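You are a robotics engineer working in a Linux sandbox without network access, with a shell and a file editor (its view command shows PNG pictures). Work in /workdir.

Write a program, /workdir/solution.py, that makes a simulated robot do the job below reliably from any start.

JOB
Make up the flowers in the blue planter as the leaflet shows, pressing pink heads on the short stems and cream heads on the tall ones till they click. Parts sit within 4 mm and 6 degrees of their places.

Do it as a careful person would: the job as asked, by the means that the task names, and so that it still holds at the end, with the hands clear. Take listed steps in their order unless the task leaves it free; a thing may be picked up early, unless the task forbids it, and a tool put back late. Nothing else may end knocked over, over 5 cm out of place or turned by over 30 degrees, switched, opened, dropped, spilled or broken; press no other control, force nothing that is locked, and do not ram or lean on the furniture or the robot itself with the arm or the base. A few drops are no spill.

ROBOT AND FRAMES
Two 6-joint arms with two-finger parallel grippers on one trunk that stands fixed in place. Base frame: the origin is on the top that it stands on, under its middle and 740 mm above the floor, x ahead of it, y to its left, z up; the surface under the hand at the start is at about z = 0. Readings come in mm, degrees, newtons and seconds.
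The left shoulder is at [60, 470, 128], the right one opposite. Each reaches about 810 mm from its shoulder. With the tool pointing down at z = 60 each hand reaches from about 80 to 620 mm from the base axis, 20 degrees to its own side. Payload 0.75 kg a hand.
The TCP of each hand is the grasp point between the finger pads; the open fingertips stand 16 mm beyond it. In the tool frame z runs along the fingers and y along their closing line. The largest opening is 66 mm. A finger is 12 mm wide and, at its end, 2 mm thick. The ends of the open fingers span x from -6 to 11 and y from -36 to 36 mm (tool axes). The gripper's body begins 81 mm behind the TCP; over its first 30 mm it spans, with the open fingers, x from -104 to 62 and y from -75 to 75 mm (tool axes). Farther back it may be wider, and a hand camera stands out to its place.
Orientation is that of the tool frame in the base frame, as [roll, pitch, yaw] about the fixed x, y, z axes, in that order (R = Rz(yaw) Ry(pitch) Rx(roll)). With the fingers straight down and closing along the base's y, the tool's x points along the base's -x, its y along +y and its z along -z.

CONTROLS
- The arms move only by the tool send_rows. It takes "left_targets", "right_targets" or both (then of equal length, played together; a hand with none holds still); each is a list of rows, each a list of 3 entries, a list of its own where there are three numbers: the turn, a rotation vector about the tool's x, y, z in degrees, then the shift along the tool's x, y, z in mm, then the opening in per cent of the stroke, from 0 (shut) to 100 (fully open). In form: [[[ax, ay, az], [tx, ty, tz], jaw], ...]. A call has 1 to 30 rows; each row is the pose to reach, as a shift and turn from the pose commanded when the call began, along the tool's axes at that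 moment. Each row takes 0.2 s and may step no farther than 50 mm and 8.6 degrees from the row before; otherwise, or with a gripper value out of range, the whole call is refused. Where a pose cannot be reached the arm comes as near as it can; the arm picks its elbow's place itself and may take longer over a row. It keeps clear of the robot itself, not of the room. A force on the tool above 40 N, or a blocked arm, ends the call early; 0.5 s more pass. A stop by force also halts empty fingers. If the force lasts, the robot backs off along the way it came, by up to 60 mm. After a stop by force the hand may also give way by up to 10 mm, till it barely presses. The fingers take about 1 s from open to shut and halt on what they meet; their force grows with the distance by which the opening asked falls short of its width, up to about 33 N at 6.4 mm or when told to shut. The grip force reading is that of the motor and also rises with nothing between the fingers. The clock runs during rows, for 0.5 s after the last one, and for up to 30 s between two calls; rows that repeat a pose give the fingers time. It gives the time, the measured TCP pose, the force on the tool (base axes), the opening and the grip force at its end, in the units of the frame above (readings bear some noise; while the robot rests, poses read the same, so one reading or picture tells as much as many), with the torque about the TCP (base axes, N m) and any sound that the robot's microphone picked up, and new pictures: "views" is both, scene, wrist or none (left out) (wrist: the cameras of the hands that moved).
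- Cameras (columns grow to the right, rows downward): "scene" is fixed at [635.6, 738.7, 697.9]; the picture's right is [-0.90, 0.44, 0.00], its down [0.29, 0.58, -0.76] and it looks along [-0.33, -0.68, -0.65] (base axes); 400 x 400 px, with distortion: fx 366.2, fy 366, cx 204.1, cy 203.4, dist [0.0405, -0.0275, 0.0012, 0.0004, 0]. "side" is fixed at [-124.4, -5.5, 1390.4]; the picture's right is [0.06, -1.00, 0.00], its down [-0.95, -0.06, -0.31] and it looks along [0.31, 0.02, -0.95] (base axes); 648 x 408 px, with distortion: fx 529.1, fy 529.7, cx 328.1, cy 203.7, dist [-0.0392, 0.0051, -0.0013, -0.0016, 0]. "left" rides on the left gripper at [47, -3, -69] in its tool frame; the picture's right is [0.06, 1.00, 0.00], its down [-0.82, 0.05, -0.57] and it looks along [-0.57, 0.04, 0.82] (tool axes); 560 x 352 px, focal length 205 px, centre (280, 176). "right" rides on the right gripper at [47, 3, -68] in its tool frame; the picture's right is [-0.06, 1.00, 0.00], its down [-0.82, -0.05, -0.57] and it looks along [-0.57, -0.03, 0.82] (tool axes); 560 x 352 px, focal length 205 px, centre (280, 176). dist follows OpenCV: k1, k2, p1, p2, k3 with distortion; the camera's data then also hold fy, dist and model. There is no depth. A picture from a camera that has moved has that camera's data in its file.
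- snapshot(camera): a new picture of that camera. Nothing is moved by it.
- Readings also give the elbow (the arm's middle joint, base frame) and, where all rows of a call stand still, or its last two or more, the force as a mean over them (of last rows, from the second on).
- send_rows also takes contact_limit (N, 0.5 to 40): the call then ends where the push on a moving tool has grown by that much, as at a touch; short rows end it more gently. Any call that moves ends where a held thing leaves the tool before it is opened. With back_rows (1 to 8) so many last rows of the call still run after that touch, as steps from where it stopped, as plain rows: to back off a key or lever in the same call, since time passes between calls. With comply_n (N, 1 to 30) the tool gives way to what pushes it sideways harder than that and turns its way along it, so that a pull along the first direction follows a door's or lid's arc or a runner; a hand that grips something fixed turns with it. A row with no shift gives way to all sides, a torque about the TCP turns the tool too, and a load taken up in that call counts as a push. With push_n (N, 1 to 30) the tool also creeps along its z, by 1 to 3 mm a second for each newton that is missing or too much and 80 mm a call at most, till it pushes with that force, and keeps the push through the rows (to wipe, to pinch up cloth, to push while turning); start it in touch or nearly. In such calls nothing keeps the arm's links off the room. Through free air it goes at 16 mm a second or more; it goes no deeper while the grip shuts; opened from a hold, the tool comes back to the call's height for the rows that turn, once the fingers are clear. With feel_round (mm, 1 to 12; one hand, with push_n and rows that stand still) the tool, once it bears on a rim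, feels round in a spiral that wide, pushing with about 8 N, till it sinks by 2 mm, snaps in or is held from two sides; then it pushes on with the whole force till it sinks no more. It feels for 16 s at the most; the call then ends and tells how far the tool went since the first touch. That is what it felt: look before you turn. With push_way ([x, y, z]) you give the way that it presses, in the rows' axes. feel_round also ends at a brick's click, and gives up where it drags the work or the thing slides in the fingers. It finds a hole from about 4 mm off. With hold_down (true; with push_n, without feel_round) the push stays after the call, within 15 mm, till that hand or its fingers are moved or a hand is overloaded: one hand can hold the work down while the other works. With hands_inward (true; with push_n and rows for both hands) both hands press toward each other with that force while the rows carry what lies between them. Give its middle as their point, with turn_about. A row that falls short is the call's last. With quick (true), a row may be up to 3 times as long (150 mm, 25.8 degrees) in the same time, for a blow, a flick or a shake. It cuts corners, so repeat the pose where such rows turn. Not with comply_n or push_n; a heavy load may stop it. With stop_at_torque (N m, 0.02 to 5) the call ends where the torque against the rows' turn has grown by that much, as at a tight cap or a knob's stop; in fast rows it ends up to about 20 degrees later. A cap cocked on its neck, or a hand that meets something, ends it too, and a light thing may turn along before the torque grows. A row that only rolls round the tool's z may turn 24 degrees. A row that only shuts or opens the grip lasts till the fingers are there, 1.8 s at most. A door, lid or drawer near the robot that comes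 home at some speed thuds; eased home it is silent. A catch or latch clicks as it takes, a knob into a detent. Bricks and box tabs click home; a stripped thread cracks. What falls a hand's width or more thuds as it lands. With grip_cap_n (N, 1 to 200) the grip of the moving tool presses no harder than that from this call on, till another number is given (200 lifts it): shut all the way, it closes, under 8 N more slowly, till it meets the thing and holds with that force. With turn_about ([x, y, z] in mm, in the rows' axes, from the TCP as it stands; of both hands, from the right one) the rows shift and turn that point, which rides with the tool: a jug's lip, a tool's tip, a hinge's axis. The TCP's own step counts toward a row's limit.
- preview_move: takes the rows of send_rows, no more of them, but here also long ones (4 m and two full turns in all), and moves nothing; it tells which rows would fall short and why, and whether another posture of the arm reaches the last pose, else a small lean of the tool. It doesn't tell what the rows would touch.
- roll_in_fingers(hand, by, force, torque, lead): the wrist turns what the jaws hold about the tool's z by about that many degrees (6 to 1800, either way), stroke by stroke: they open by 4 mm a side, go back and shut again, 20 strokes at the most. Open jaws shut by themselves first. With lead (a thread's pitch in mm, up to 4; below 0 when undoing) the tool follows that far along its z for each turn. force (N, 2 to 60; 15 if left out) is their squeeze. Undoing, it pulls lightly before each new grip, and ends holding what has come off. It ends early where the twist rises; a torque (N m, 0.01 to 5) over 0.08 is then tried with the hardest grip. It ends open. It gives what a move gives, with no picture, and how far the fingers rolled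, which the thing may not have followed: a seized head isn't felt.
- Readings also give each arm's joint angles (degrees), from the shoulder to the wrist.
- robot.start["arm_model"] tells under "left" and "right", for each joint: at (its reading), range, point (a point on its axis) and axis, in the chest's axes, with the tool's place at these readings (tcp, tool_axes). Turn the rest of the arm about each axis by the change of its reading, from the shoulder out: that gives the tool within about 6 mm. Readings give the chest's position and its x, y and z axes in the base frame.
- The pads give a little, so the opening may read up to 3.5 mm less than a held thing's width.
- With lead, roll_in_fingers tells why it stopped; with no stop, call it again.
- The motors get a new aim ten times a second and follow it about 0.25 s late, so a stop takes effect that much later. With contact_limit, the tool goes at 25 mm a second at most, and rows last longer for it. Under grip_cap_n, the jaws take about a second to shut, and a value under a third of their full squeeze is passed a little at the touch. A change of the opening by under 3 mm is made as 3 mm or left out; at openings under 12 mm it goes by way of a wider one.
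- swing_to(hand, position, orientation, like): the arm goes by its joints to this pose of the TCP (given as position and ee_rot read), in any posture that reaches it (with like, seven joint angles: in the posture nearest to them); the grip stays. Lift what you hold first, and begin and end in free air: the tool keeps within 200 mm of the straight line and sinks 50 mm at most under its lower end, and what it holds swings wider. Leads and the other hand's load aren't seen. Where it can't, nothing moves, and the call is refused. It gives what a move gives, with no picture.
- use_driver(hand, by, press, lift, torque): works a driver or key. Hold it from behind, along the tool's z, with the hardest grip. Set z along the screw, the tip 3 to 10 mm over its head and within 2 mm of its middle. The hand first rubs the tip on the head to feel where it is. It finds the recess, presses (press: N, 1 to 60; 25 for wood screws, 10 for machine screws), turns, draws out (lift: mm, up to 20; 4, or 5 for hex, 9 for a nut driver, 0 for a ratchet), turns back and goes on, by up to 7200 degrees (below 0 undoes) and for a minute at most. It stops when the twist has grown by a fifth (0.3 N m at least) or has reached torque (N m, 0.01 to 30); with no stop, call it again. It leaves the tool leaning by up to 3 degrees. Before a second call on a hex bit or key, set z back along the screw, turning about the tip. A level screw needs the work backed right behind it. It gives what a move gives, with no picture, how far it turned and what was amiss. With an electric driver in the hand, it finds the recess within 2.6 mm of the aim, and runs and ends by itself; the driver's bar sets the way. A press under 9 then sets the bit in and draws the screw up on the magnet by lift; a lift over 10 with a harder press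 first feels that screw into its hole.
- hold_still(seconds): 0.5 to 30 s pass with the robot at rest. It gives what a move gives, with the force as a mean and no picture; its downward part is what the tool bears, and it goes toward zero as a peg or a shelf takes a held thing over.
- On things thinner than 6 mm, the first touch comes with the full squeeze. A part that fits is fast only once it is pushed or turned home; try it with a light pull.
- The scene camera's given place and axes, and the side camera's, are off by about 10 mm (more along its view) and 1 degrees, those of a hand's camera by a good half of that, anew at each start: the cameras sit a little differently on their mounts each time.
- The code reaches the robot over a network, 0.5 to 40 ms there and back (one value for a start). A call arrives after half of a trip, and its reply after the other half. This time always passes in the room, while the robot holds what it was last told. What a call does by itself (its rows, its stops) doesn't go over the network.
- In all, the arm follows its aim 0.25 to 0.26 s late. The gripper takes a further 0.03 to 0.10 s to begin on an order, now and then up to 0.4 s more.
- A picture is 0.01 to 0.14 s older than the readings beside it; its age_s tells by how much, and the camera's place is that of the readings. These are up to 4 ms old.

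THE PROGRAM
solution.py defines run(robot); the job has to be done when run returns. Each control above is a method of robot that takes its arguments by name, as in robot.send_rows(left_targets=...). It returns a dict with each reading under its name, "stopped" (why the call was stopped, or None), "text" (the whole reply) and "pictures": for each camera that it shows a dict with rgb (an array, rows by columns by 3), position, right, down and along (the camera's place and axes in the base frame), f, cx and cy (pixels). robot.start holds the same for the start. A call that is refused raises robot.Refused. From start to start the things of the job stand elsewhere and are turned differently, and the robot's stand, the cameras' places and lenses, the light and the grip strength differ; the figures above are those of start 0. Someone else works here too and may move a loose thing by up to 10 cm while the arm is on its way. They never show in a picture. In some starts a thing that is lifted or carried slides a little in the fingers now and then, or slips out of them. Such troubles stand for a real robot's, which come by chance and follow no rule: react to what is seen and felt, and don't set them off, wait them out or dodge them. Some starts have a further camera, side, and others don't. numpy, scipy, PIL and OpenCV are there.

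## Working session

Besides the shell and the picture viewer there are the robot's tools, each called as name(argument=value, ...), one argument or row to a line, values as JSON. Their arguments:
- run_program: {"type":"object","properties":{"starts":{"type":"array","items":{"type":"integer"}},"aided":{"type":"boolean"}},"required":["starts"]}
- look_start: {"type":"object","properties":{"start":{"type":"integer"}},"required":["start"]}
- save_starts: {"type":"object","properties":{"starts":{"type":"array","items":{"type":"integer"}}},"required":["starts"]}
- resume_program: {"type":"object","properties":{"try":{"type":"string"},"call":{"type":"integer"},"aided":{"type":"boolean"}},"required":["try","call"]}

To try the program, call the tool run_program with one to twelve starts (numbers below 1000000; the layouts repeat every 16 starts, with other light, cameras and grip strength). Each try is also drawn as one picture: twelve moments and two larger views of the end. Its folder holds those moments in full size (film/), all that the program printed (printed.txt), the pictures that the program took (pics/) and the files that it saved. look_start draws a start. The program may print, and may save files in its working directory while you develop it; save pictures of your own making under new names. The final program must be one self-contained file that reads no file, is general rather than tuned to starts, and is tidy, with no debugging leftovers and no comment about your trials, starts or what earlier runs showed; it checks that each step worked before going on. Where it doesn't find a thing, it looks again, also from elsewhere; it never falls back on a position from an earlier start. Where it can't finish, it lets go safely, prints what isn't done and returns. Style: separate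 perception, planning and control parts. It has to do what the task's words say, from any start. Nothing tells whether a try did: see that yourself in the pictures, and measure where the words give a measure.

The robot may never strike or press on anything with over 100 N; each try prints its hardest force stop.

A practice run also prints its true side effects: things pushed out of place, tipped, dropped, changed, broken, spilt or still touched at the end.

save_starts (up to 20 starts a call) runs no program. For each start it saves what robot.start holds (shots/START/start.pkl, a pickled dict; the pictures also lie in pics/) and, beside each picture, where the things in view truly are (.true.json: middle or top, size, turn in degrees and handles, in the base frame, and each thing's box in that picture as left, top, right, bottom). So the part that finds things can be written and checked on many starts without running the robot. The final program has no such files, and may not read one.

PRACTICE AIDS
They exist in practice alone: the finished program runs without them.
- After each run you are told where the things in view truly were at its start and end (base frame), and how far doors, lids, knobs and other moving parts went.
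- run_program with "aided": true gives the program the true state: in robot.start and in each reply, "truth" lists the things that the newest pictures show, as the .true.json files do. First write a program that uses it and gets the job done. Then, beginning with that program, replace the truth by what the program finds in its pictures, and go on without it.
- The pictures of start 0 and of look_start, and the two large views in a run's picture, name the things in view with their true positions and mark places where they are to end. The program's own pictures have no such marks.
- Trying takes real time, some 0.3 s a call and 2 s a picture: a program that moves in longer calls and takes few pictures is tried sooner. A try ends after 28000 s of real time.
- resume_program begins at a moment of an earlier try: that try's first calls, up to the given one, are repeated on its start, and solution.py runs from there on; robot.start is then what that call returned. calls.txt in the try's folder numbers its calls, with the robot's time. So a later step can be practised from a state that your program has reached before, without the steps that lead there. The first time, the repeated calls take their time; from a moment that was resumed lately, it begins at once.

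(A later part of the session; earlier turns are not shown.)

View /workdir/v/a.png

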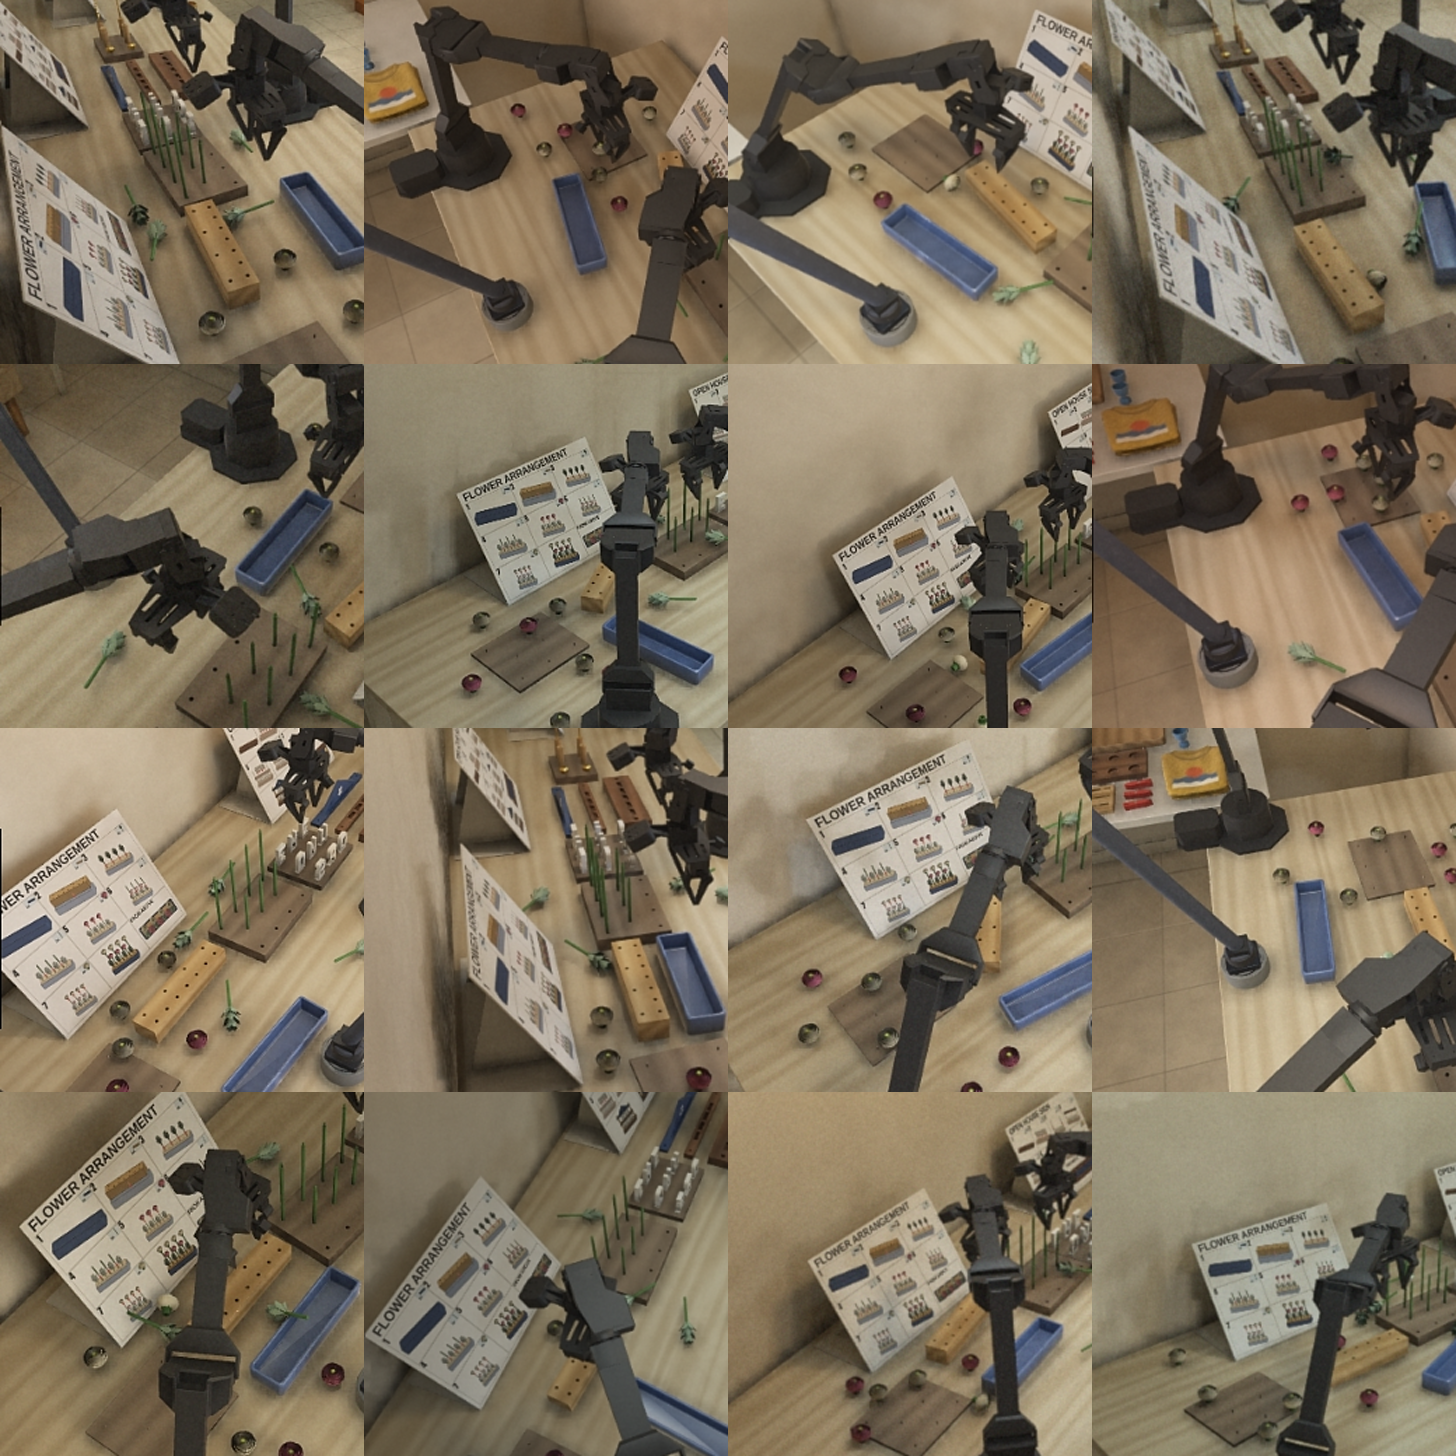

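run_program(
  starts=[208,209,210,211,212,213],
)

```text
start 208: the program ran to its end; ended at 1583 s after 1074 calls; force stops 0; side effects: none; picture: runs/036_start208/film.png
truly, at the start (base frame, mm): blue stoneware planter middle [212.0, 35.0, 22.0], turned -92.0 degrees; drilled oak block middle [437.0, 46.0, 25.0], turned -91.0 degrees; leaf sprig middle [250.0, -300.0, 26.0], turned 5.0 degrees; leaf sprig middle [344.0, -43.0, 26.0], turned 87.0 degrees; leaf sprig middle [541.0, -31.0, 26.0], turned -13.0 degrees; leaf sprig middle [550.0, -167.0, 26.0], turned -177.0 degrees; short flower stem middle [393.0, -172.0, 73.0], turned -86.0 degrees; short flower stem middle [398.0, -237.0, 73.0], turned -86.0 degrees; short flower stem middle [403.0, -303.0, 73.0], turned -86.0 degrees; tall flower stem middle [448.0, -137.0, 97.0], turned -86.0 degrees; tall flower stem middle [453.0, -203.0, 97.0], turned -86.0 degrees; tall flower stem middle [458.0, -268.0, 97.0], turned -86.0 degrees; tall flower stem middle [463.0, -333.0, 97.0], turned -86.0 degrees; pink flower head middle [171.0, 300.0, 20.0], turned 136.0 degrees; pink flower head middle [366.0, 465.0, 30.0], turned 89.0 degrees; pink flower head middle [433.0, 474.0, 30.0], turned 81.0 degrees
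truly, at the end (base frame, mm): blue stoneware planter middle [213.0, 26.0, 22.0], turned -91.0 degrees; drilled oak block middle [212.0, 27.0, 33.0], turned -92.0 degrees; leaf sprig middle [199.0, 132.0, 69.0], turned -180.0 degrees; leaf sprig middle [197.0, 62.0, 69.0], turned 111.0 degrees; leaf sprig middle [195.0, -8.0, 69.0], turned 163.0 degrees; leaf sprig middle [193.0, -78.0, 69.0], turned 102.0 degrees; short flower stem middle [195.0, -43.0, 75.0], turned -47.0 degrees; short flower stem middle [196.0, 27.0, 75.0], turned -82.0 degrees; short flower stem middle [199.0, 97.0, 75.0], turned -8.0 degrees; tall flower stem middle [225.0, -77.0, 99.0], turned -48.0 degrees; tall flower stem middle [226.0, -7.0, 99.0], turned -49.0 degrees; tall flower stem middle [229.0, 62.0, 99.0], turned -37.0 degrees; tall flower stem middle [230.0, 133.0, 99.0], turned 16.0 degrees; pink flower head middle [199.0, 97.0, 153.0], turned 88.0 degrees; pink flower head middle [196.0, 27.0, 153.0], turned 42.0 degrees; pink flower head middle [195.0, -43.0, 153.0], turned 94.0 degrees
The arrangement is made up.

start 209: the program ran to its end; ended at 1734 s after 1099 calls; force stops 0; side effects: none; picture: runs/036_start209/film.png
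truly, at the start (base frame, mm): blue stoneware planter middle [227.0, 124.0, 22.0], turned -101.0 degrees; drilled oak block middle [474.0, 70.0, 25.0], turned -112.0 degrees; leaf sprig middle [394.0, -316.0, 39.0], turned 54.0 degrees; leaf sprig middle [116.0, -206.0, 26.0], turned -99.0 degrees; leaf sprig middle [324.0, -160.0, 26.0], turned 100.0 degrees; leaf sprig middle [733.0, -204.0, 16.0], turned -90.0 degrees; short flower stem middle [458.0, -134.0, 73.0], turned -89.0 degrees; short flower stem middle [459.0, -200.0, 73.0], turned -89.0 degrees; short flower stem middle [460.0, -266.0, 73.0], turned -89.0 degrees; tall flower stem middle [515.0, -102.0, 97.0], turned -89.0 degrees; tall flower stem middle [516.0, -168.0, 97.0], turned -89.0 degrees; tall flower stem middle [517.0, -234.0, 97.0], turned -89.0 degrees; tall flower stem middle [518.0, -299.0, 97.0], turned -89.0 degrees; pink flower head middle [336.0, 120.0, 20.0], turned -105.0 degrees; pink flower head middle [237.0, 562.0, 20.0], turned 61.0 degrees; pink flower head middle [319.0, 411.0, 30.0], turned 21.0 degrees
truly, at the end (base frame, mm): blue stoneware planter middle [226.0, 115.0, 22.0], turned -101.0 degrees; drilled oak block middle [226.0, 116.0, 33.0], turned -101.0 degrees; leaf sprig middle [203.0, 86.0, 69.0], turned 124.0 degrees; leaf sprig middle [217.0, 153.0, 69.0], turned -129.0 degrees; leaf sprig middle [231.0, 222.0, 69.0], turned 171.0 degrees; leaf sprig middle [189.0, 17.0, 69.0], turned -86.0 degrees; short flower stem middle [197.0, 50.0, 75.0], turned -55.0 degrees; short flower stem middle [210.0, 119.0, 75.0], turned -56.0 degrees; short flower stem middle [224.0, 187.0, 75.0], turned -26.0 degrees; tall flower stem middle [222.0, 9.0, 99.0], turned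 -90.0 degrees; tall flower stem middle [235.0, 78.0, 99.0], turned -92.0 degrees; tall flower stem middle [249.0, 148.0, 99.0], turned -3.0 degrees; tall flower stem middle [261.0, 217.0, 99.0], turned 7.0 degrees; pink flower head middle [197.0, 50.0, 153.0], turned -27.0 degrees; pink flower head middle [224.0, 187.0, 153.0], turned 4.0 degrees; pink flower head middle [210.0, 119.0, 153.0], turned -20.0 degrees
block: the block is not where it was
pink head: the pink head missed its stem
The arrangement is made up.

start 210: the program ran to its end; ended at 1731 s after 1098 calls; force stops 0; side effects: none; picture: runs/036_start210/film.png
truly, at the start (base frame, mm): blue stoneware planter middle [167.0, 45.0, 22.0], turned -87.0 degrees; drilled oak block middle [353.0, 16.0, 25.0], turned -100.0 degrees; leaf sprig middle [214.0, -149.0, 26.0], turned -129.0 degrees; leaf sprig middle [480.0, -115.0, 26.0], turned 37.0 degrees; leaf sprig middle [471.0, -235.0, 26.0], turned -176.0 degrees; leaf sprig middle [98.0, -268.0, 26.0], turned 133.0 degrees; short flower stem middle [355.0, -204.0, 73.0], turned -90.0 degrees; short flower stem middle [355.0, -270.0, 73.0], turned -90.0 degrees; short flower stem middle [355.0, -336.0, 73.0], turned -90.0 degrees; tall flower stem middle [413.0, -173.0, 97.0], turned -90.0 degrees; tall flower stem middle [413.0, -239.0, 97.0], turned -90.0 degrees; tall flower stem middle [413.0, -305.0, 97.0], turned -90.0 degrees; tall flower stem middle [413.0, -371.0, 97.0], turned -90.0 degrees; pink flower head middle [427.0, 197.0, 30.0], turned -161.0 degrees; pink flower head middle [174.0, 237.0, 20.0], turned 160.0 degrees; pink flower head middle [544.0, 297.0, 20.0], turned -82.0 degrees
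truly, at the end (base frame, mm): blue stoneware planter middle [166.0, 52.0, 22.0], turned -87.0 degrees; drilled oak block middle [167.0, 53.0, 33.0], turned -87.0 degrees; leaf sprig middle [149.0, 87.0, 69.0], turned -95.0 degrees; leaf sprig middle [153.0, 17.0, 69.0], turned 147.0 degrees; leaf sprig middle [156.0, -53.0, 69.0], turned 175.0 degrees; leaf sprig middle [145.0, 157.0, 69.0], turned -157.0 degrees; short flower stem middle [155.0, -18.0, 75.0], turned -9.0 degrees; short flower stem middle [151.0, 52.0, 75.0], turned -20.0 degrees; short flower stem middle [147.0, 122.0, 75.0], turned -45.0 degrees; tall flower stem middle [188.0, -52.0, 99.0], turned -61.0 degrees; tall flower stem middle [186.0, 20.0, 99.0], turned -42.0 degrees; tall flower stem middle [181.0, 89.0, 99.0], turned -42.0 degrees; tall flower stem middle [177.0, 159.0, 99.0], turned -18.0 degrees; pink flower head middle [151.0, 52.0, 153.0], turned -173.0 degrees; pink flower head middle [147.0, 122.0, 153.0], turned 178.0 degrees; pink flower head middle [155.0, -18.0, 153.0], turned -139.0 degrees
sprig: the sprig has slipped in the fingers
sprig: the sprig is not where it was
pink head: the pink head missed its stem
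cream head: the cream head has slipped in the fingers
The arrangement is made up.

start 211: the program ran to its end; ended at 1720 s after 1089 calls; force stops 0; side effects: none; picture: runs/036_start211/film.png
truly, at the start (base frame, mm): blue stoneware planter middle [231.0, 8.0, 22.0], turned -109.0 degrees; drilled oak block middle [466.0, 40.0, 25.0], turned 94.0 degrees; leaf sprig middle [280.0, -4.0, 34.0], turned 13.0 degrees; leaf sprig middle [164.0, -257.0, 26.0], turned -6.0 degrees; leaf sprig middle [573.0, -271.0, 26.0], turned 136.0 degrees; leaf sprig middle [318.0, -316.0, 33.0], turned -27.0 degrees; short flower stem middle [405.0, -204.0, 73.0], turned -90.0 degrees; short flower stem middle [405.0, -270.0, 73.0], turned -90.0 degrees; short flower stem middle [405.0, -336.0, 73.0], turned -90.0 degrees; tall flower stem middle [463.0, -173.0, 97.0], turned -90.0 degrees; tall flower stem middle [463.0, -239.0, 97.0], turned -90.0 degrees; tall flower stem middle [463.0, -305.0, 97.0], turned -90.0 degrees; tall flower stem middle [463.0, -371.0, 97.0], turned -90.0 degrees; pink flower head middle [438.0, 340.0, 30.0], turned -115.0 degrees; pink flower head middle [188.0, 243.0, 20.0], turned 20.0 degrees; pink flower head middle [614.0, 286.0, 20.0], turned -155.0 degrees
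truly, at the end (base frame, mm): blue stoneware planter middle [231.0, 8.0, 22.0], turned -109.0 degrees; drilled oak block middle [230.0, 9.0, 33.0], turned 71.0 degrees; leaf sprig middle [234.0, -30.0, 69.0], turned 105.0 degrees; leaf sprig middle [211.0, -96.0, 69.0], turned 173.0 degrees; leaf sprig middle [279.0, 102.0, 69.0], turned -118.0 degrees; leaf sprig middle [257.0, 36.0, 69.0], turned 172.0 degrees; short flower stem middle [267.0, 71.0, 75.0], turned -35.0 degrees; short flower stem middle [245.0, 4.0, 75.0], turned -57.0 degrees; short flower stem middle [223.0, -63.0, 75.0], turned -71.0 degrees; tall flower stem middle [248.0, 115.0, 99.0], turned -63.0 degrees; tall flower stem middle [225.0, 49.0, 99.0], turned -34.0 degrees; tall flower stem middle [202.0, -18.0, 99.0], turned -34.0 degrees; tall flower stem middle [180.0, -84.0, 99.0], turned -25.0 degrees; pink flower head middle [244.0, 6.0, 153.0], turned -164.0 degrees; pink flower head middle [223.0, -63.0, 154.0], turned 61.0 degrees; pink flower head middle [266.0, 73.0, 153.0], turned -142.0 degrees
sprig: the sprig has slipped in the fingers
cream head: the cream head missed its stem
The arrangement is made up.

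start 212: the program ran to its end; ended at 1842 s after 1149 calls; force stops 0; side effects: none; picture: runs/036_start212/film.png
truly, at the start (base frame, mm): blue stoneware planter middle [285.0, 270.0, 22.0], turned -90.0 degrees; drilled oak block middle [505.0, 256.0, 25.0], turned -99.0 degrees; leaf sprig middle [385.0, 179.0, 26.0], turned 56.0 degrees; leaf sprig middle [558.0, -7.0, 26.0], turned -91.0 degrees; leaf sprig middle [567.0, -105.0, 26.0], turned -25.0 degrees; leaf sprig middle [169.0, -145.0, 26.0], turned -164.0 degrees; short flower stem middle [405.0, 46.0, 73.0], turned -90.0 degrees; short flower stem middle [405.0, -20.0, 73.0], turned -90.0 degrees; short flower stem middle [405.0, -86.0, 73.0], turned -90.0 degrees; tall flower stem middle [463.0, 77.0, 97.0], turned -90.0 degrees; tall flower stem middle [463.0, 11.0, 97.0], turned -90.0 degrees; tall flower stem middle [463.0, -55.0, 97.0], turned -90.0 degrees; tall flower stem middle [463.0, -121.0, 97.0], turned -90.0 degrees; pink flower head middle [474.0, 531.0, 30.0], turned -10.0 degrees; pink flower head middle [405.0, 512.0, 30.0], turned -59.0 degrees; pink flower head middle [539.0, 604.0, 20.0], turned 24.0 degrees
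truly, at the end (base frame, mm): blue stoneware planter middle [285.0, 270.0, 22.0], turned -90.0 degrees; drilled oak block middle [285.0, 270.0, 33.0], turned -90.0 degrees; leaf sprig middle [269.0, 305.0, 69.0], turned 122.0 degrees; leaf sprig middle [269.0, 165.0, 69.0], turned -105.0 degrees; leaf sprig middle [269.0, 235.0, 69.0], turned 165.0 degrees; leaf sprig middle [269.0, 375.0, 69.0], turned 33.0 degrees; short flower stem middle [269.0, 339.0, 75.0], turned -75.0 degrees; short flower stem middle [269.0, 270.0, 75.0], turned -86.0 degrees; short flower stem middle [268.0, 201.0, 75.0], turned -76.0 degrees; tall flower stem middle [301.0, 375.0, 99.0], turned -65.0 degrees; tall flower stem middle [299.0, 306.0, 99.0], turned -82.0 degrees; tall flower stem middle [299.0, 236.0, 99.0], turned -70.0 degrees; tall flower stem middle [301.0, 164.0, 99.0], turned -61.0 degrees; pink flower head middle [269.0, 339.0, 153.0], turned -25.0 degrees; pink flower head middle [269.0, 270.0, 153.0], turned -14.0 degrees; pink flower head middle [266.0, 202.0, 153.0], turned -51.0 degrees
pink head: the pink head missed its stem
pink head: the pink head missed its stem
cream head: the cream head is not where it was
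cream head: the cream head lies otherwise than it seemed
The arrangement is made up.

start 213: the program ran to its end; ended at 1791 s after 1076 calls; force stops 0; side effects: none; picture: runs/036_start213/film.png
truly, at the start (base frame, mm): blue stoneware planter middle [185.0, 256.0, 22.0], turned 7.0 degrees; drilled oak block middle [462.0, 142.0, 25.0], turned 117.0 degrees; leaf sprig middle [275.0, 102.0, 26.0], turned 119.0 degrees; leaf sprig middle [598.0, -138.0, 26.0], turned -63.0 degrees; leaf sprig middle [168.0, -146.0, 26.0], turned 46.0 degrees; leaf sprig middle [320.0, -168.0, 55.0], turned -63.0 degrees; short flower stem middle [405.0, -54.0, 73.0], turned -90.0 degrees; short flower stem middle [405.0, -120.0, 73.0], turned -90.0 degrees; short flower stem middle [405.0, -186.0, 73.0], turned -90.0 degrees; tall flower stem middle [463.0, -23.0, 97.0], turned -90.0 degrees; tall flower stem middle [463.0, -89.0, 97.0], turned -90.0 degrees; tall flower stem middle [463.0, -155.0, 97.0], turned -90.0 degrees; tall flower stem middle [463.0, -221.0, 97.0], turned -90.0 degrees; pink flower head middle [195.0, 391.0, 20.0], turned 174.0 degrees; pink flower head middle [450.0, 416.0, 30.0], turned -82.0 degrees; pink flower head middle [398.0, 619.0, 20.0], turned 7.0 degrees
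truly, at the end (base frame, mm): blue stoneware planter middle [185.0, 256.0, 22.0], turned 7.0 degrees; drilled oak block middle [185.0, 256.0, 33.0], turned -173.0 degrees; leaf sprig middle [287.0, 285.0, 69.0], turned 169.0 degrees; leaf sprig middle [148.0, 267.0, 69.0], turned -171.0 degrees; leaf sprig middle [218.0, 276.0, 69.0], turned 168.0 degrees; leaf sprig middle [79.0, 259.0, 69.0], turned -43.0 degrees; short flower stem middle [253.0, 281.0, 75.0], turned -68.0 degrees; short flower stem middle [183.0, 272.0, 75.0], turned -128.0 degrees; short flower stem middle [114.0, 264.0, 75.0], turned -67.0 degrees; tall flower stem middle [291.0, 253.0, 99.0], turned -99.0 degrees; tall flower stem middle [222.0, 244.0, 99.0], turned -142.0 degrees; tall flower stem middle [83.0, 228.0, 99.0], turned -49.0 degrees; tall flower stem middle [153.0, 236.0, 99.0], turned -24.0 degrees; pink flower head middle [114.0, 263.0, 153.0], turned -118.0 degrees; pink flower head middle [183.0, 271.0, 153.0], turned -90.0 degrees; pink flower head middle [253.0, 281.0, 153.0], turned -108.0 degrees
sprig: the right arm was held up on a straight move
pink head: the fingers did not get round the pink head
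pink head: the fingers did not get round the pink head
The arrangement is made up.
```

```bash
cd /workdir; ls runs/036_start208; ls runs/036_start208/pics | tail -8; ls runs/036_start208/film; cat > dev/endpics.py <<'E'
import sys,glob,cv2,numpy as np
rows=[]
for d in sorted(glob.glob(f'/workdir/runs/{sys.argv[1]}_start*')):
    P=[p for p in sorted(glob.glob(d+'/pics/*.png')+glob.glob(d+'/pics/*.jpg'),key=lambda p:int(p.split('/')[-1].split('_')[0]))][-3:]
    ims=[]
    for p in P:
        im=cv2.imread(p); im=np.clip(im*(120/im.mean()),0,255).astype(np.uint8)[56:296,120:440]
        im=cv2.resize(im,None,fx=1.4,fy=1.4,interpolation=cv2.INTER_CUBIC); cv2.putText(im,d[-8:],(3,16),0,.6,(0,255,255),2); ims.append(im)
    rows.append(np.hstack(ims))
cv2.imwrite('/workdir/v/a.png',np.vstack(rows[:3])); cv2.imwrite('/workdir/v/b.png',np.vstack(rows[3:] or rows))
E
python dev/endpics.py 036
```

```text
calls.txt
film
film.png
pics
printed.txt
solution.py
987_right.json
987_right.png
990_right.json
990_right.png
992_right.json
992_right.png
997_right.json
997_right.png
00_0s.png
01_44s.png
02_94s.png
03_156s.png
04_241s.png
05_378s.png
06_524s.png
07_810s.png
08_949s.png
09_1110s.png
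10_1364s.png
11_1583s.png
```

View /workdir/v/a.png

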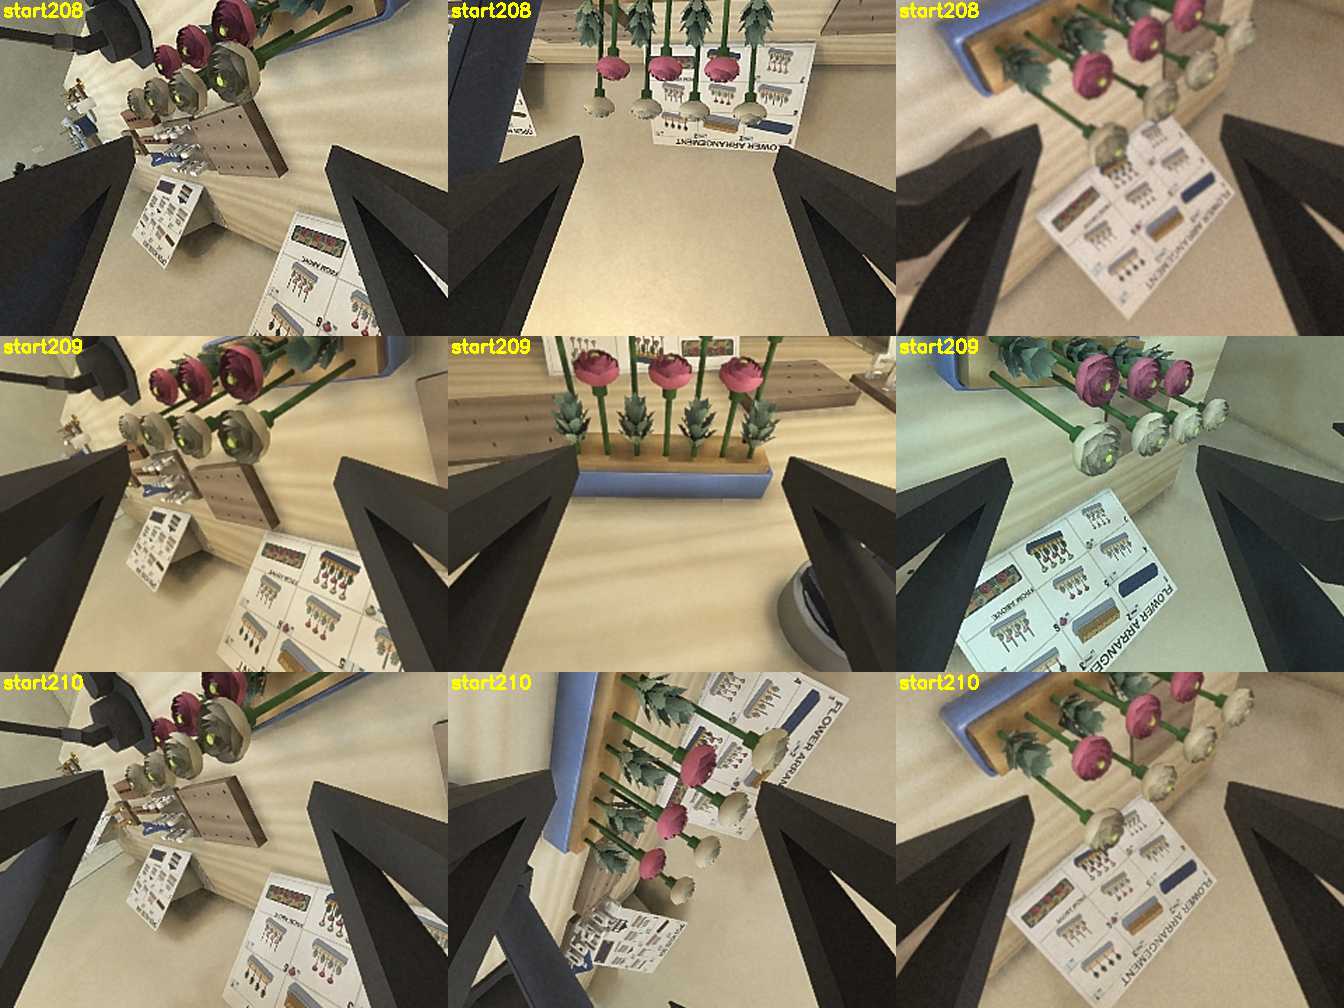

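View /workdir/v/b.png

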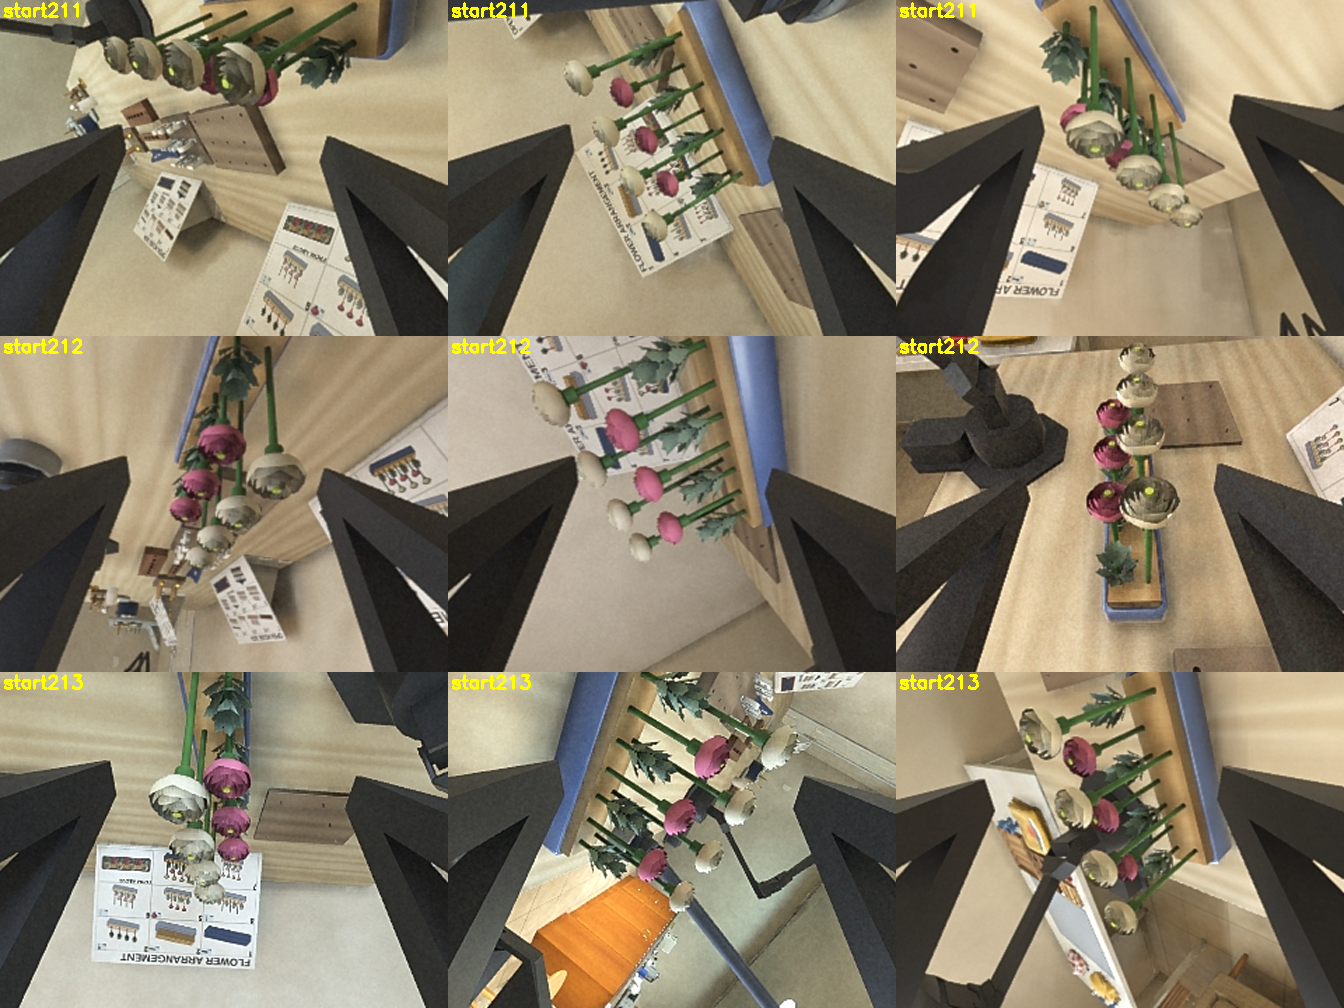

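run_program(
  starts=[214,215,216,217,218,219],
)

```text
start 214: the program ran to its end; ended at 2014 s after 1214 calls; force stops 0; side effects: none; picture: runs/037_start214/film.png
truly, at the start (base frame, mm): blue stoneware planter middle [190.0, 47.0, 22.0], turned 83.0 degrees; drilled oak block middle [312.0, 97.0, 25.0], turned 99.0 degrees; leaf sprig middle [460.0, 79.0, 15.0], turned 83.0 degrees; leaf sprig middle [267.0, -294.0, 15.0], turned 63.0 degrees; leaf sprig middle [463.0, -121.0, 26.0], turned -176.0 degrees; leaf sprig middle [592.0, -241.0, 26.0], turned 20.0 degrees; short flower stem middle [355.0, -104.0, 73.0], turned -90.0 degrees; short flower stem middle [355.0, -170.0, 73.0], turned -90.0 degrees; short flower stem middle [355.0, -236.0, 73.0], turned -90.0 degrees; tall flower stem middle [413.0, -73.0, 97.0], turned -90.0 degrees; tall flower stem middle [413.0, -139.0, 97.0], turned -90.0 degrees; tall flower stem middle [413.0, -205.0, 97.0], turned -90.0 degrees; tall flower stem middle [413.0, -271.0, 97.0], turned -90.0 degrees; pink flower head middle [559.0, 439.0, 20.0], turned -136.0 degrees; pink flower head middle [167.0, 258.0, 20.0], turned -161.0 degrees; pink flower head middle [342.0, 429.0, 30.0], turned 82.0 degrees
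truly, at the end (base frame, mm): blue stoneware planter middle [190.0, 39.0, 22.0], turned 82.0 degrees; drilled oak block middle [190.0, 40.0, 33.0], turned 82.0 degrees; leaf sprig middle [202.0, 2.0, 69.0], turned -54.0 degrees; leaf sprig middle [220.0, 141.0, 69.0], turned -154.0 degrees; leaf sprig middle [211.0, 72.0, 69.0], turned 165.0 degrees; leaf sprig middle [192.0, -67.0, 69.0], turned 143.0 degrees; short flower stem middle [216.0, 106.0, 75.0], turned -52.0 degrees; short flower stem middle [206.0, 38.0, 75.0], turned -28.0 degrees; short flower stem middle [197.0, -32.0, 75.0], turned 8.0 degrees; tall flower stem middle [188.0, 144.0, 99.0], turned -114.0 degrees; tall flower stem middle [180.0, 76.0, 99.0], turned -80.0 degrees; tall flower stem middle [170.0, 7.0, 99.0], turned -54.0 degrees; tall flower stem middle [161.0, -62.0, 99.0], turned -26.0 degrees; pink flower head middle [216.0, 106.0, 153.0], turned 110.0 degrees; pink flower head middle [197.0, -32.0, 153.0], turned 179.0 degrees; pink flower head middle [206.0, 38.0, 153.0], turned 105.0 degrees
sprig: the sprig is not where it was
short stem: the short stem did not go into its hole
pink head: the pink head has slipped in the fingers
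pink head: the pink head missed its stem
tall stem: the tall stem did not go into its hole
The arrangement is made up.

start 215: the program ran to its end; ended at 1702 s after 1024 calls; force stops 0; side effects: none; picture: runs/037_start215/film.png
truly, at the start (base frame, mm): blue stoneware planter middle [331.0, 88.0, 22.0], turned -84.0 degrees; drilled oak block middle [479.0, 60.0, 25.0], turned -97.0 degrees; leaf sprig middle [149.0, -64.0, 26.0], turned -142.0 degrees; leaf sprig middle [518.0, -167.0, 26.0], turned 19.0 degrees; leaf sprig middle [202.0, -318.0, 26.0], turned -136.0 degrees; leaf sprig middle [260.0, -143.0, 26.0], turned -34.0 degrees; short flower stem middle [405.0, -154.0, 73.0], turned -90.0 degrees; short flower stem middle [405.0, -220.0, 73.0], turned -90.0 degrees; short flower stem middle [405.0, -286.0, 73.0], turned -90.0 degrees; tall flower stem middle [463.0, -123.0, 97.0], turned -90.0 degrees; tall flower stem middle [463.0, -189.0, 97.0], turned -90.0 degrees; tall flower stem middle [463.0, -255.0, 97.0], turned -90.0 degrees; tall flower stem middle [463.0, -321.0, 97.0], turned -90.0 degrees; pink flower head middle [240.0, 361.0, 20.0], turned 81.0 degrees; pink flower head middle [324.0, 351.0, 30.0], turned -162.0 degrees; pink flower head middle [363.0, 520.0, 20.0], turned 164.0 degrees
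truly, at the end (base frame, mm): blue stoneware planter middle [331.0, 88.0, 22.0], turned -84.0 degrees; drilled oak block middle [330.0, 88.0, 33.0], turned -84.0 degrees; leaf sprig middle [305.0, 191.0, 69.0], turned 21.0 degrees; leaf sprig middle [325.0, -18.0, 69.0], turned 80.0 degrees; leaf sprig middle [311.0, 121.0, 69.0], turned 145.0 degrees; leaf sprig middle [318.0, 52.0, 69.0], turned 111.0 degrees; short flower stem middle [322.0, 18.0, 75.0], turned -69.0 degrees; short flower stem middle [315.0, 86.0, 75.0], turned -54.0 degrees; short flower stem middle [308.0, 157.0, 75.0], turned -70.0 degrees; tall flower stem middle [335.0, 196.0, 99.0], turned -38.0 degrees; tall flower stem middle [355.0, -13.0, 99.0], turned -64.0 degrees; tall flower stem middle [348.0, 56.0, 99.0], turned -92.0 degrees; tall flower stem middle [342.0, 126.0, 99.0], turned -84.0 degrees; pink flower head middle [308.0, 159.0, 153.0], turned 75.0 degrees; pink flower head middle [322.0, 20.0, 153.0], turned 159.0 degrees; pink flower head middle [315.0, 86.0, 153.0], turned 125.0 degrees
sprig: the sprig has slipped in the fingers
pink head: the pink head missed its stem
The arrangement is made up.

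start 216: the program ran to its end; ended at 1615 s after 1053 calls; force stops 0; side effects: none; picture: runs/037_start216/film.png
truly, at the start (base frame, mm): blue stoneware planter middle [125.0, 56.0, 22.0], turned 84.0 degrees; drilled oak block middle [385.0, 20.0, 25.0], turned -90.0 degrees; leaf sprig middle [508.0, -329.0, 26.0], turned -179.0 degrees; leaf sprig middle [273.0, 3.0, 26.0], turned -143.0 degrees; leaf sprig middle [101.0, -265.0, 26.0], turned -24.0 degrees; leaf sprig middle [472.0, -139.0, 26.0], turned 175.0 degrees; short flower stem middle [355.0, -204.0, 73.0], turned -90.0 degrees; short flower stem middle [355.0, -270.0, 73.0], turned -90.0 degrees; short flower stem middle [355.0, -336.0, 73.0], turned -90.0 degrees; tall flower stem middle [413.0, -173.0, 97.0], turned -90.0 degrees; tall flower stem middle [413.0, -239.0, 97.0], turned -90.0 degrees; tall flower stem middle [413.0, -305.0, 97.0], turned -90.0 degrees; tall flower stem middle [413.0, -371.0, 97.0], turned -90.0 degrees; pink flower head middle [283.0, 109.0, 20.0], turned -7.0 degrees; pink flower head middle [217.0, 373.0, 20.0], turned 19.0 degrees; pink flower head middle [345.0, 277.0, 30.0], turned -33.0 degrees
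truly, at the end (base frame, mm): blue stoneware planter middle [126.0, 67.0, 22.0], turned 83.0 degrees; drilled oak block middle [125.0, 68.0, 33.0], turned -97.0 degrees; leaf sprig middle [106.0, 35.0, 69.0], turned -106.0 degrees; leaf sprig middle [122.0, 174.0, 69.0], turned 19.0 degrees; leaf sprig middle [114.0, 104.0, 69.0], turned -40.0 degrees; leaf sprig middle [98.0, -35.0, 69.0], turned 174.0 degrees; short flower stem middle [102.0, 0.0, 75.0], turned -44.0 degrees; short flower stem middle [110.0, 69.0, 75.0], turned -41.0 degrees; short flower stem middle [118.0, 139.0, 75.0], turned -52.0 degrees; tall flower stem middle [130.0, -40.0, 99.0], turned -53.0 degrees; tall flower stem middle [137.0, 32.0, 99.0], turned -52.0 degrees; tall flower stem middle [146.0, 101.0, 99.0], turned -26.0 degrees; tall flower stem middle [154.0, 170.0, 99.0], turned 12.0 degrees; pink flower head middle [110.0, 69.0, 153.0], turned -27.0 degrees; pink flower head middle [118.0, 139.0, 153.0], turned 89.0 degrees; pink flower head middle [102.0, 0.0, 153.0], turned -84.0 degrees
sprig: the sprig has slipped in the fingers
The arrangement is made up.

start 217: the program ran to its end; ended at 1582 s after 1016 calls; force stops 0; side effects: none; picture: runs/037_start217/film.png
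truly, at the start (base frame, mm): blue stoneware planter middle [334.0, 116.0, 22.0], turned -91.0 degrees; drilled oak block middle [435.0, 120.0, 25.0], turned -90.0 degrees; leaf sprig middle [142.0, -148.0, 26.0], turned 35.0 degrees; leaf sprig middle [600.0, -238.0, 26.0], turned -21.0 degrees; leaf sprig middle [514.0, -14.0, 25.0], turned -143.0 degrees; leaf sprig middle [221.0, -257.0, 26.0], turned 104.0 degrees; short flower stem middle [405.0, -104.0, 73.0], turned -90.0 degrees; short flower stem middle [405.0, -170.0, 73.0], turned -90.0 degrees; short flower stem middle [405.0, -236.0, 73.0], turned -90.0 degrees; tall flower stem middle [463.0, -74.0, 97.0], turned -90.0 degrees; tall flower stem middle [463.0, -140.0, 97.0], turned -90.0 degrees; tall flower stem middle [463.0, -206.0, 97.0], turned -90.0 degrees; tall flower stem middle [463.0, -271.0, 97.0], turned -90.0 degrees; pink flower head middle [244.0, 194.0, 20.0], turned 75.0 degrees; pink flower head middle [393.0, 388.0, 30.0], turned 76.0 degrees; pink flower head middle [422.0, 486.0, 30.0], turned -3.0 degrees
truly, at the end (base frame, mm): blue stoneware planter middle [330.0, 120.0, 22.0], turned -91.0 degrees; drilled oak block middle [329.0, 121.0, 33.0], turned -91.0 degrees; leaf sprig middle [313.0, 156.0, 69.0], turned 171.0 degrees; leaf sprig middle [311.0, 16.0, 69.0], turned 124.0 degrees; leaf sprig middle [314.0, 226.0, 69.0], turned 79.0 degrees; leaf sprig middle [312.0, 86.0, 69.0], turned 142.0 degrees; short flower stem middle [314.0, 191.0, 75.0], turned -87.0 degrees; short flower stem middle [313.0, 51.0, 75.0], turned -67.0 degrees; short flower stem middle [313.0, 121.0, 75.0], turned -46.0 degrees; tall flower stem middle [345.0, 226.0, 99.0], turned -57.0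 degrees; tall flower stem middle [342.0, 17.0, 99.0], turned -73.0 degrees; tall flower stem middle [343.0, 87.0, 99.0], turned -39.0 degrees; tall flower stem middle [344.0, 156.0, 99.0], turned -96.0 degrees; pink flower head middle [314.0, 191.0, 153.0], turned 44.0 degrees; pink flower head middle [313.0, 121.0, 153.0], turned 0.0 degrees; pink flower head middle [313.0, 50.0, 153.0], turned -63.0 degrees
block: the block is not where it was
The arrangement is made up.

start 218: the program ran to its end; ended at 1594 s after 1010 calls; force stops 0; side effects: none; picture: runs/037_start218/film.png
truly, at the start (base frame, mm): blue stoneware planter middle [143.0, 5.0, 22.0], turned 79.0 degrees; drilled oak block middle [382.0, 10.0, 25.0], turned 139.0 degrees; leaf sprig middle [514.0, -350.0, 26.0], turned -7.0 degrees; leaf sprig middle [479.0, -239.0, 25.0], turned 178.0 degrees; leaf sprig middle [173.0, -264.0, 26.0], turned 153.0 degrees; leaf sprig middle [288.0, -379.0, 55.0], turned -18.0 degrees; short flower stem middle [355.0, -204.0, 73.0], turned -90.0 degrees; short flower stem middle [355.0, -270.0, 73.0], turned -90.0 degrees; short flower stem middle [355.0, -336.0, 73.0], turned -90.0 degrees; tall flower stem middle [413.0, -173.0, 97.0], turned -90.0 degrees; tall flower stem middle [413.0, -239.0, 97.0], turned -90.0 degrees; tall flower stem middle [413.0, -305.0, 97.0], turned -90.0 degrees; tall flower stem middle [413.0, -371.0, 97.0], turned -90.0 degrees; pink flower head middle [94.0, 194.0, 20.0], turned -26.0 degrees; pink flower head middle [86.0, 294.0, 20.0], turned 144.0 degrees; pink flower head middle [516.0, 395.0, 20.0], turned 65.0 degrees
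truly, at the end (base frame, mm): blue stoneware planter middle [144.0, 5.0, 22.0], turned 79.0 degrees; drilled oak block middle [144.0, 5.0, 33.0], turned 79.0 degrees; leaf sprig middle [167.0, 36.0, 69.0], turned -139.0 degrees; leaf sprig middle [180.0, 106.0, 69.0], turned -85.0 degrees; leaf sprig middle [139.0, -102.0, 69.0], turned 123.0 degrees; leaf sprig middle [153.0, -33.0, 69.0], turned 123.0 degrees; short flower stem middle [173.0, 70.0, 75.0], turned -27.0 degrees; short flower stem middle [160.0, 1.0, 75.0], turned -30.0 degrees; short flower stem middle [146.0, -67.0, 75.0], turned -2.0 degrees; tall flower stem middle [149.0, 111.0, 99.0], turned -58.0 degrees; tall flower stem middle [136.0, 43.0, 99.0], turned -52.0 degrees; tall flower stem middle [122.0, -27.0, 99.0], turned -40.0 degrees; tall flower stem middle [107.0, -93.0, 99.0], turned -27.0 degrees; pink flower head middle [160.0, 1.0, 153.0], turned -22.0 degrees; pink flower head middle [146.0, -67.0, 153.0], turned -122.0 degrees; pink flower head middle [173.0, 70.0, 153.0], turned -6.0 degrees
cream head: the cream head is not where it was
The arrangement is made up.

start 219: the program ran to its end; ended at 1670 s after 1049 calls; force stops 0; side effects: none; picture: runs/037_start219/film.png
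truly, at the start (base frame, mm): blue stoneware planter middle [165.0, 59.0, 22.0], turned 84.0 degrees; drilled oak block middle [423.0, -33.0, 25.0], turned -89.0 degrees; leaf sprig middle [288.0, -106.0, 26.0], turned 155.0 degrees; leaf sprig middle [530.0, 2.0, 26.0], turned 154.0 degrees; leaf sprig middle [165.0, -336.0, 26.0], turned 11.0 degrees; leaf sprig middle [525.0, -311.0, 26.0], turned -172.0 degrees; short flower stem middle [405.0, -254.0, 73.0], turned -90.0 degrees; short flower stem middle [405.0, -320.0, 73.0], turned -90.0 degrees; short flower stem middle [405.0, -386.0, 73.0], turned -90.0 degrees; tall flower stem middle [463.0, -224.0, 97.0], turned -90.0 degrees; tall flower stem middle [463.0, -290.0, 97.0], turned -90.0 degrees; tall flower stem middle [463.0, -356.0, 97.0], turned -90.0 degrees; tall flower stem middle [463.0, -421.0, 97.0], turned -90.0 degrees; pink flower head middle [531.0, 231.0, 20.0], turned -113.0 degrees; pink flower head middle [534.0, 134.0, 20.0], turned 67.0 degrees; pink flower head middle [234.0, 394.0, 20.0], turned -92.0 degrees
truly, at the end (base frame, mm): blue stoneware planter middle [165.0, 60.0, 22.0], turned 84.0 degrees; drilled oak block middle [165.0, 60.0, 33.0], turned 84.0 degrees; leaf sprig middle [178.0, 24.0, 69.0], turned 4.0 degrees; leaf sprig middle [184.0, 94.0, 69.0], turned 93.0 degrees; leaf sprig middle [169.0, -45.0, 69.0], turned -141.0 degrees; leaf sprig middle [191.0, 163.0, 69.0], turned 110.0 degrees; short flower stem middle [188.0, 129.0, 75.0], turned -50.0 degrees; short flower stem middle [181.0, 59.0, 75.0], turned -21.0 degrees; short flower stem middle [173.0, -10.0, 75.0], turned 10.0 degrees; tall flower stem middle [160.0, 167.0, 99.0], turned -90.0 degrees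; tall flower stem middle [151.0, 98.0, 99.0], turned -22.0 degrees; tall flower stem middle [146.0, 28.0, 99.0], turned -21.0 degrees; tall flower stem middle [138.0, -43.0, 99.0], turned -23.0 degrees; pink flower head middle [182.0, 61.0, 153.0], turned -169.0 degrees; pink flower head middle [188.0, 131.0, 153.0], turned -10.0 degrees; pink flower head middle [171.0, -8.0, 153.0], turned -18.0 degrees
pink head: the pink head missed its stem
The arrangement is made up.
```

```bash
cd /workdir; cp solution.py bak/final_v2.py; python dev/endpics.py 037; python - <<'E'
import cv2,numpy as np
a,b=cv2.imread('/workdir/v/a.png'),cv2.imread('/workdir/v/b.png')
cv2.imwrite('/workdir/v/a.png',cv2.resize(np.hstack([a,b]),None,fx=.7,fy=.7,interpolation=cv2.INTER_AREA))
E
```

```text
(no output)
```

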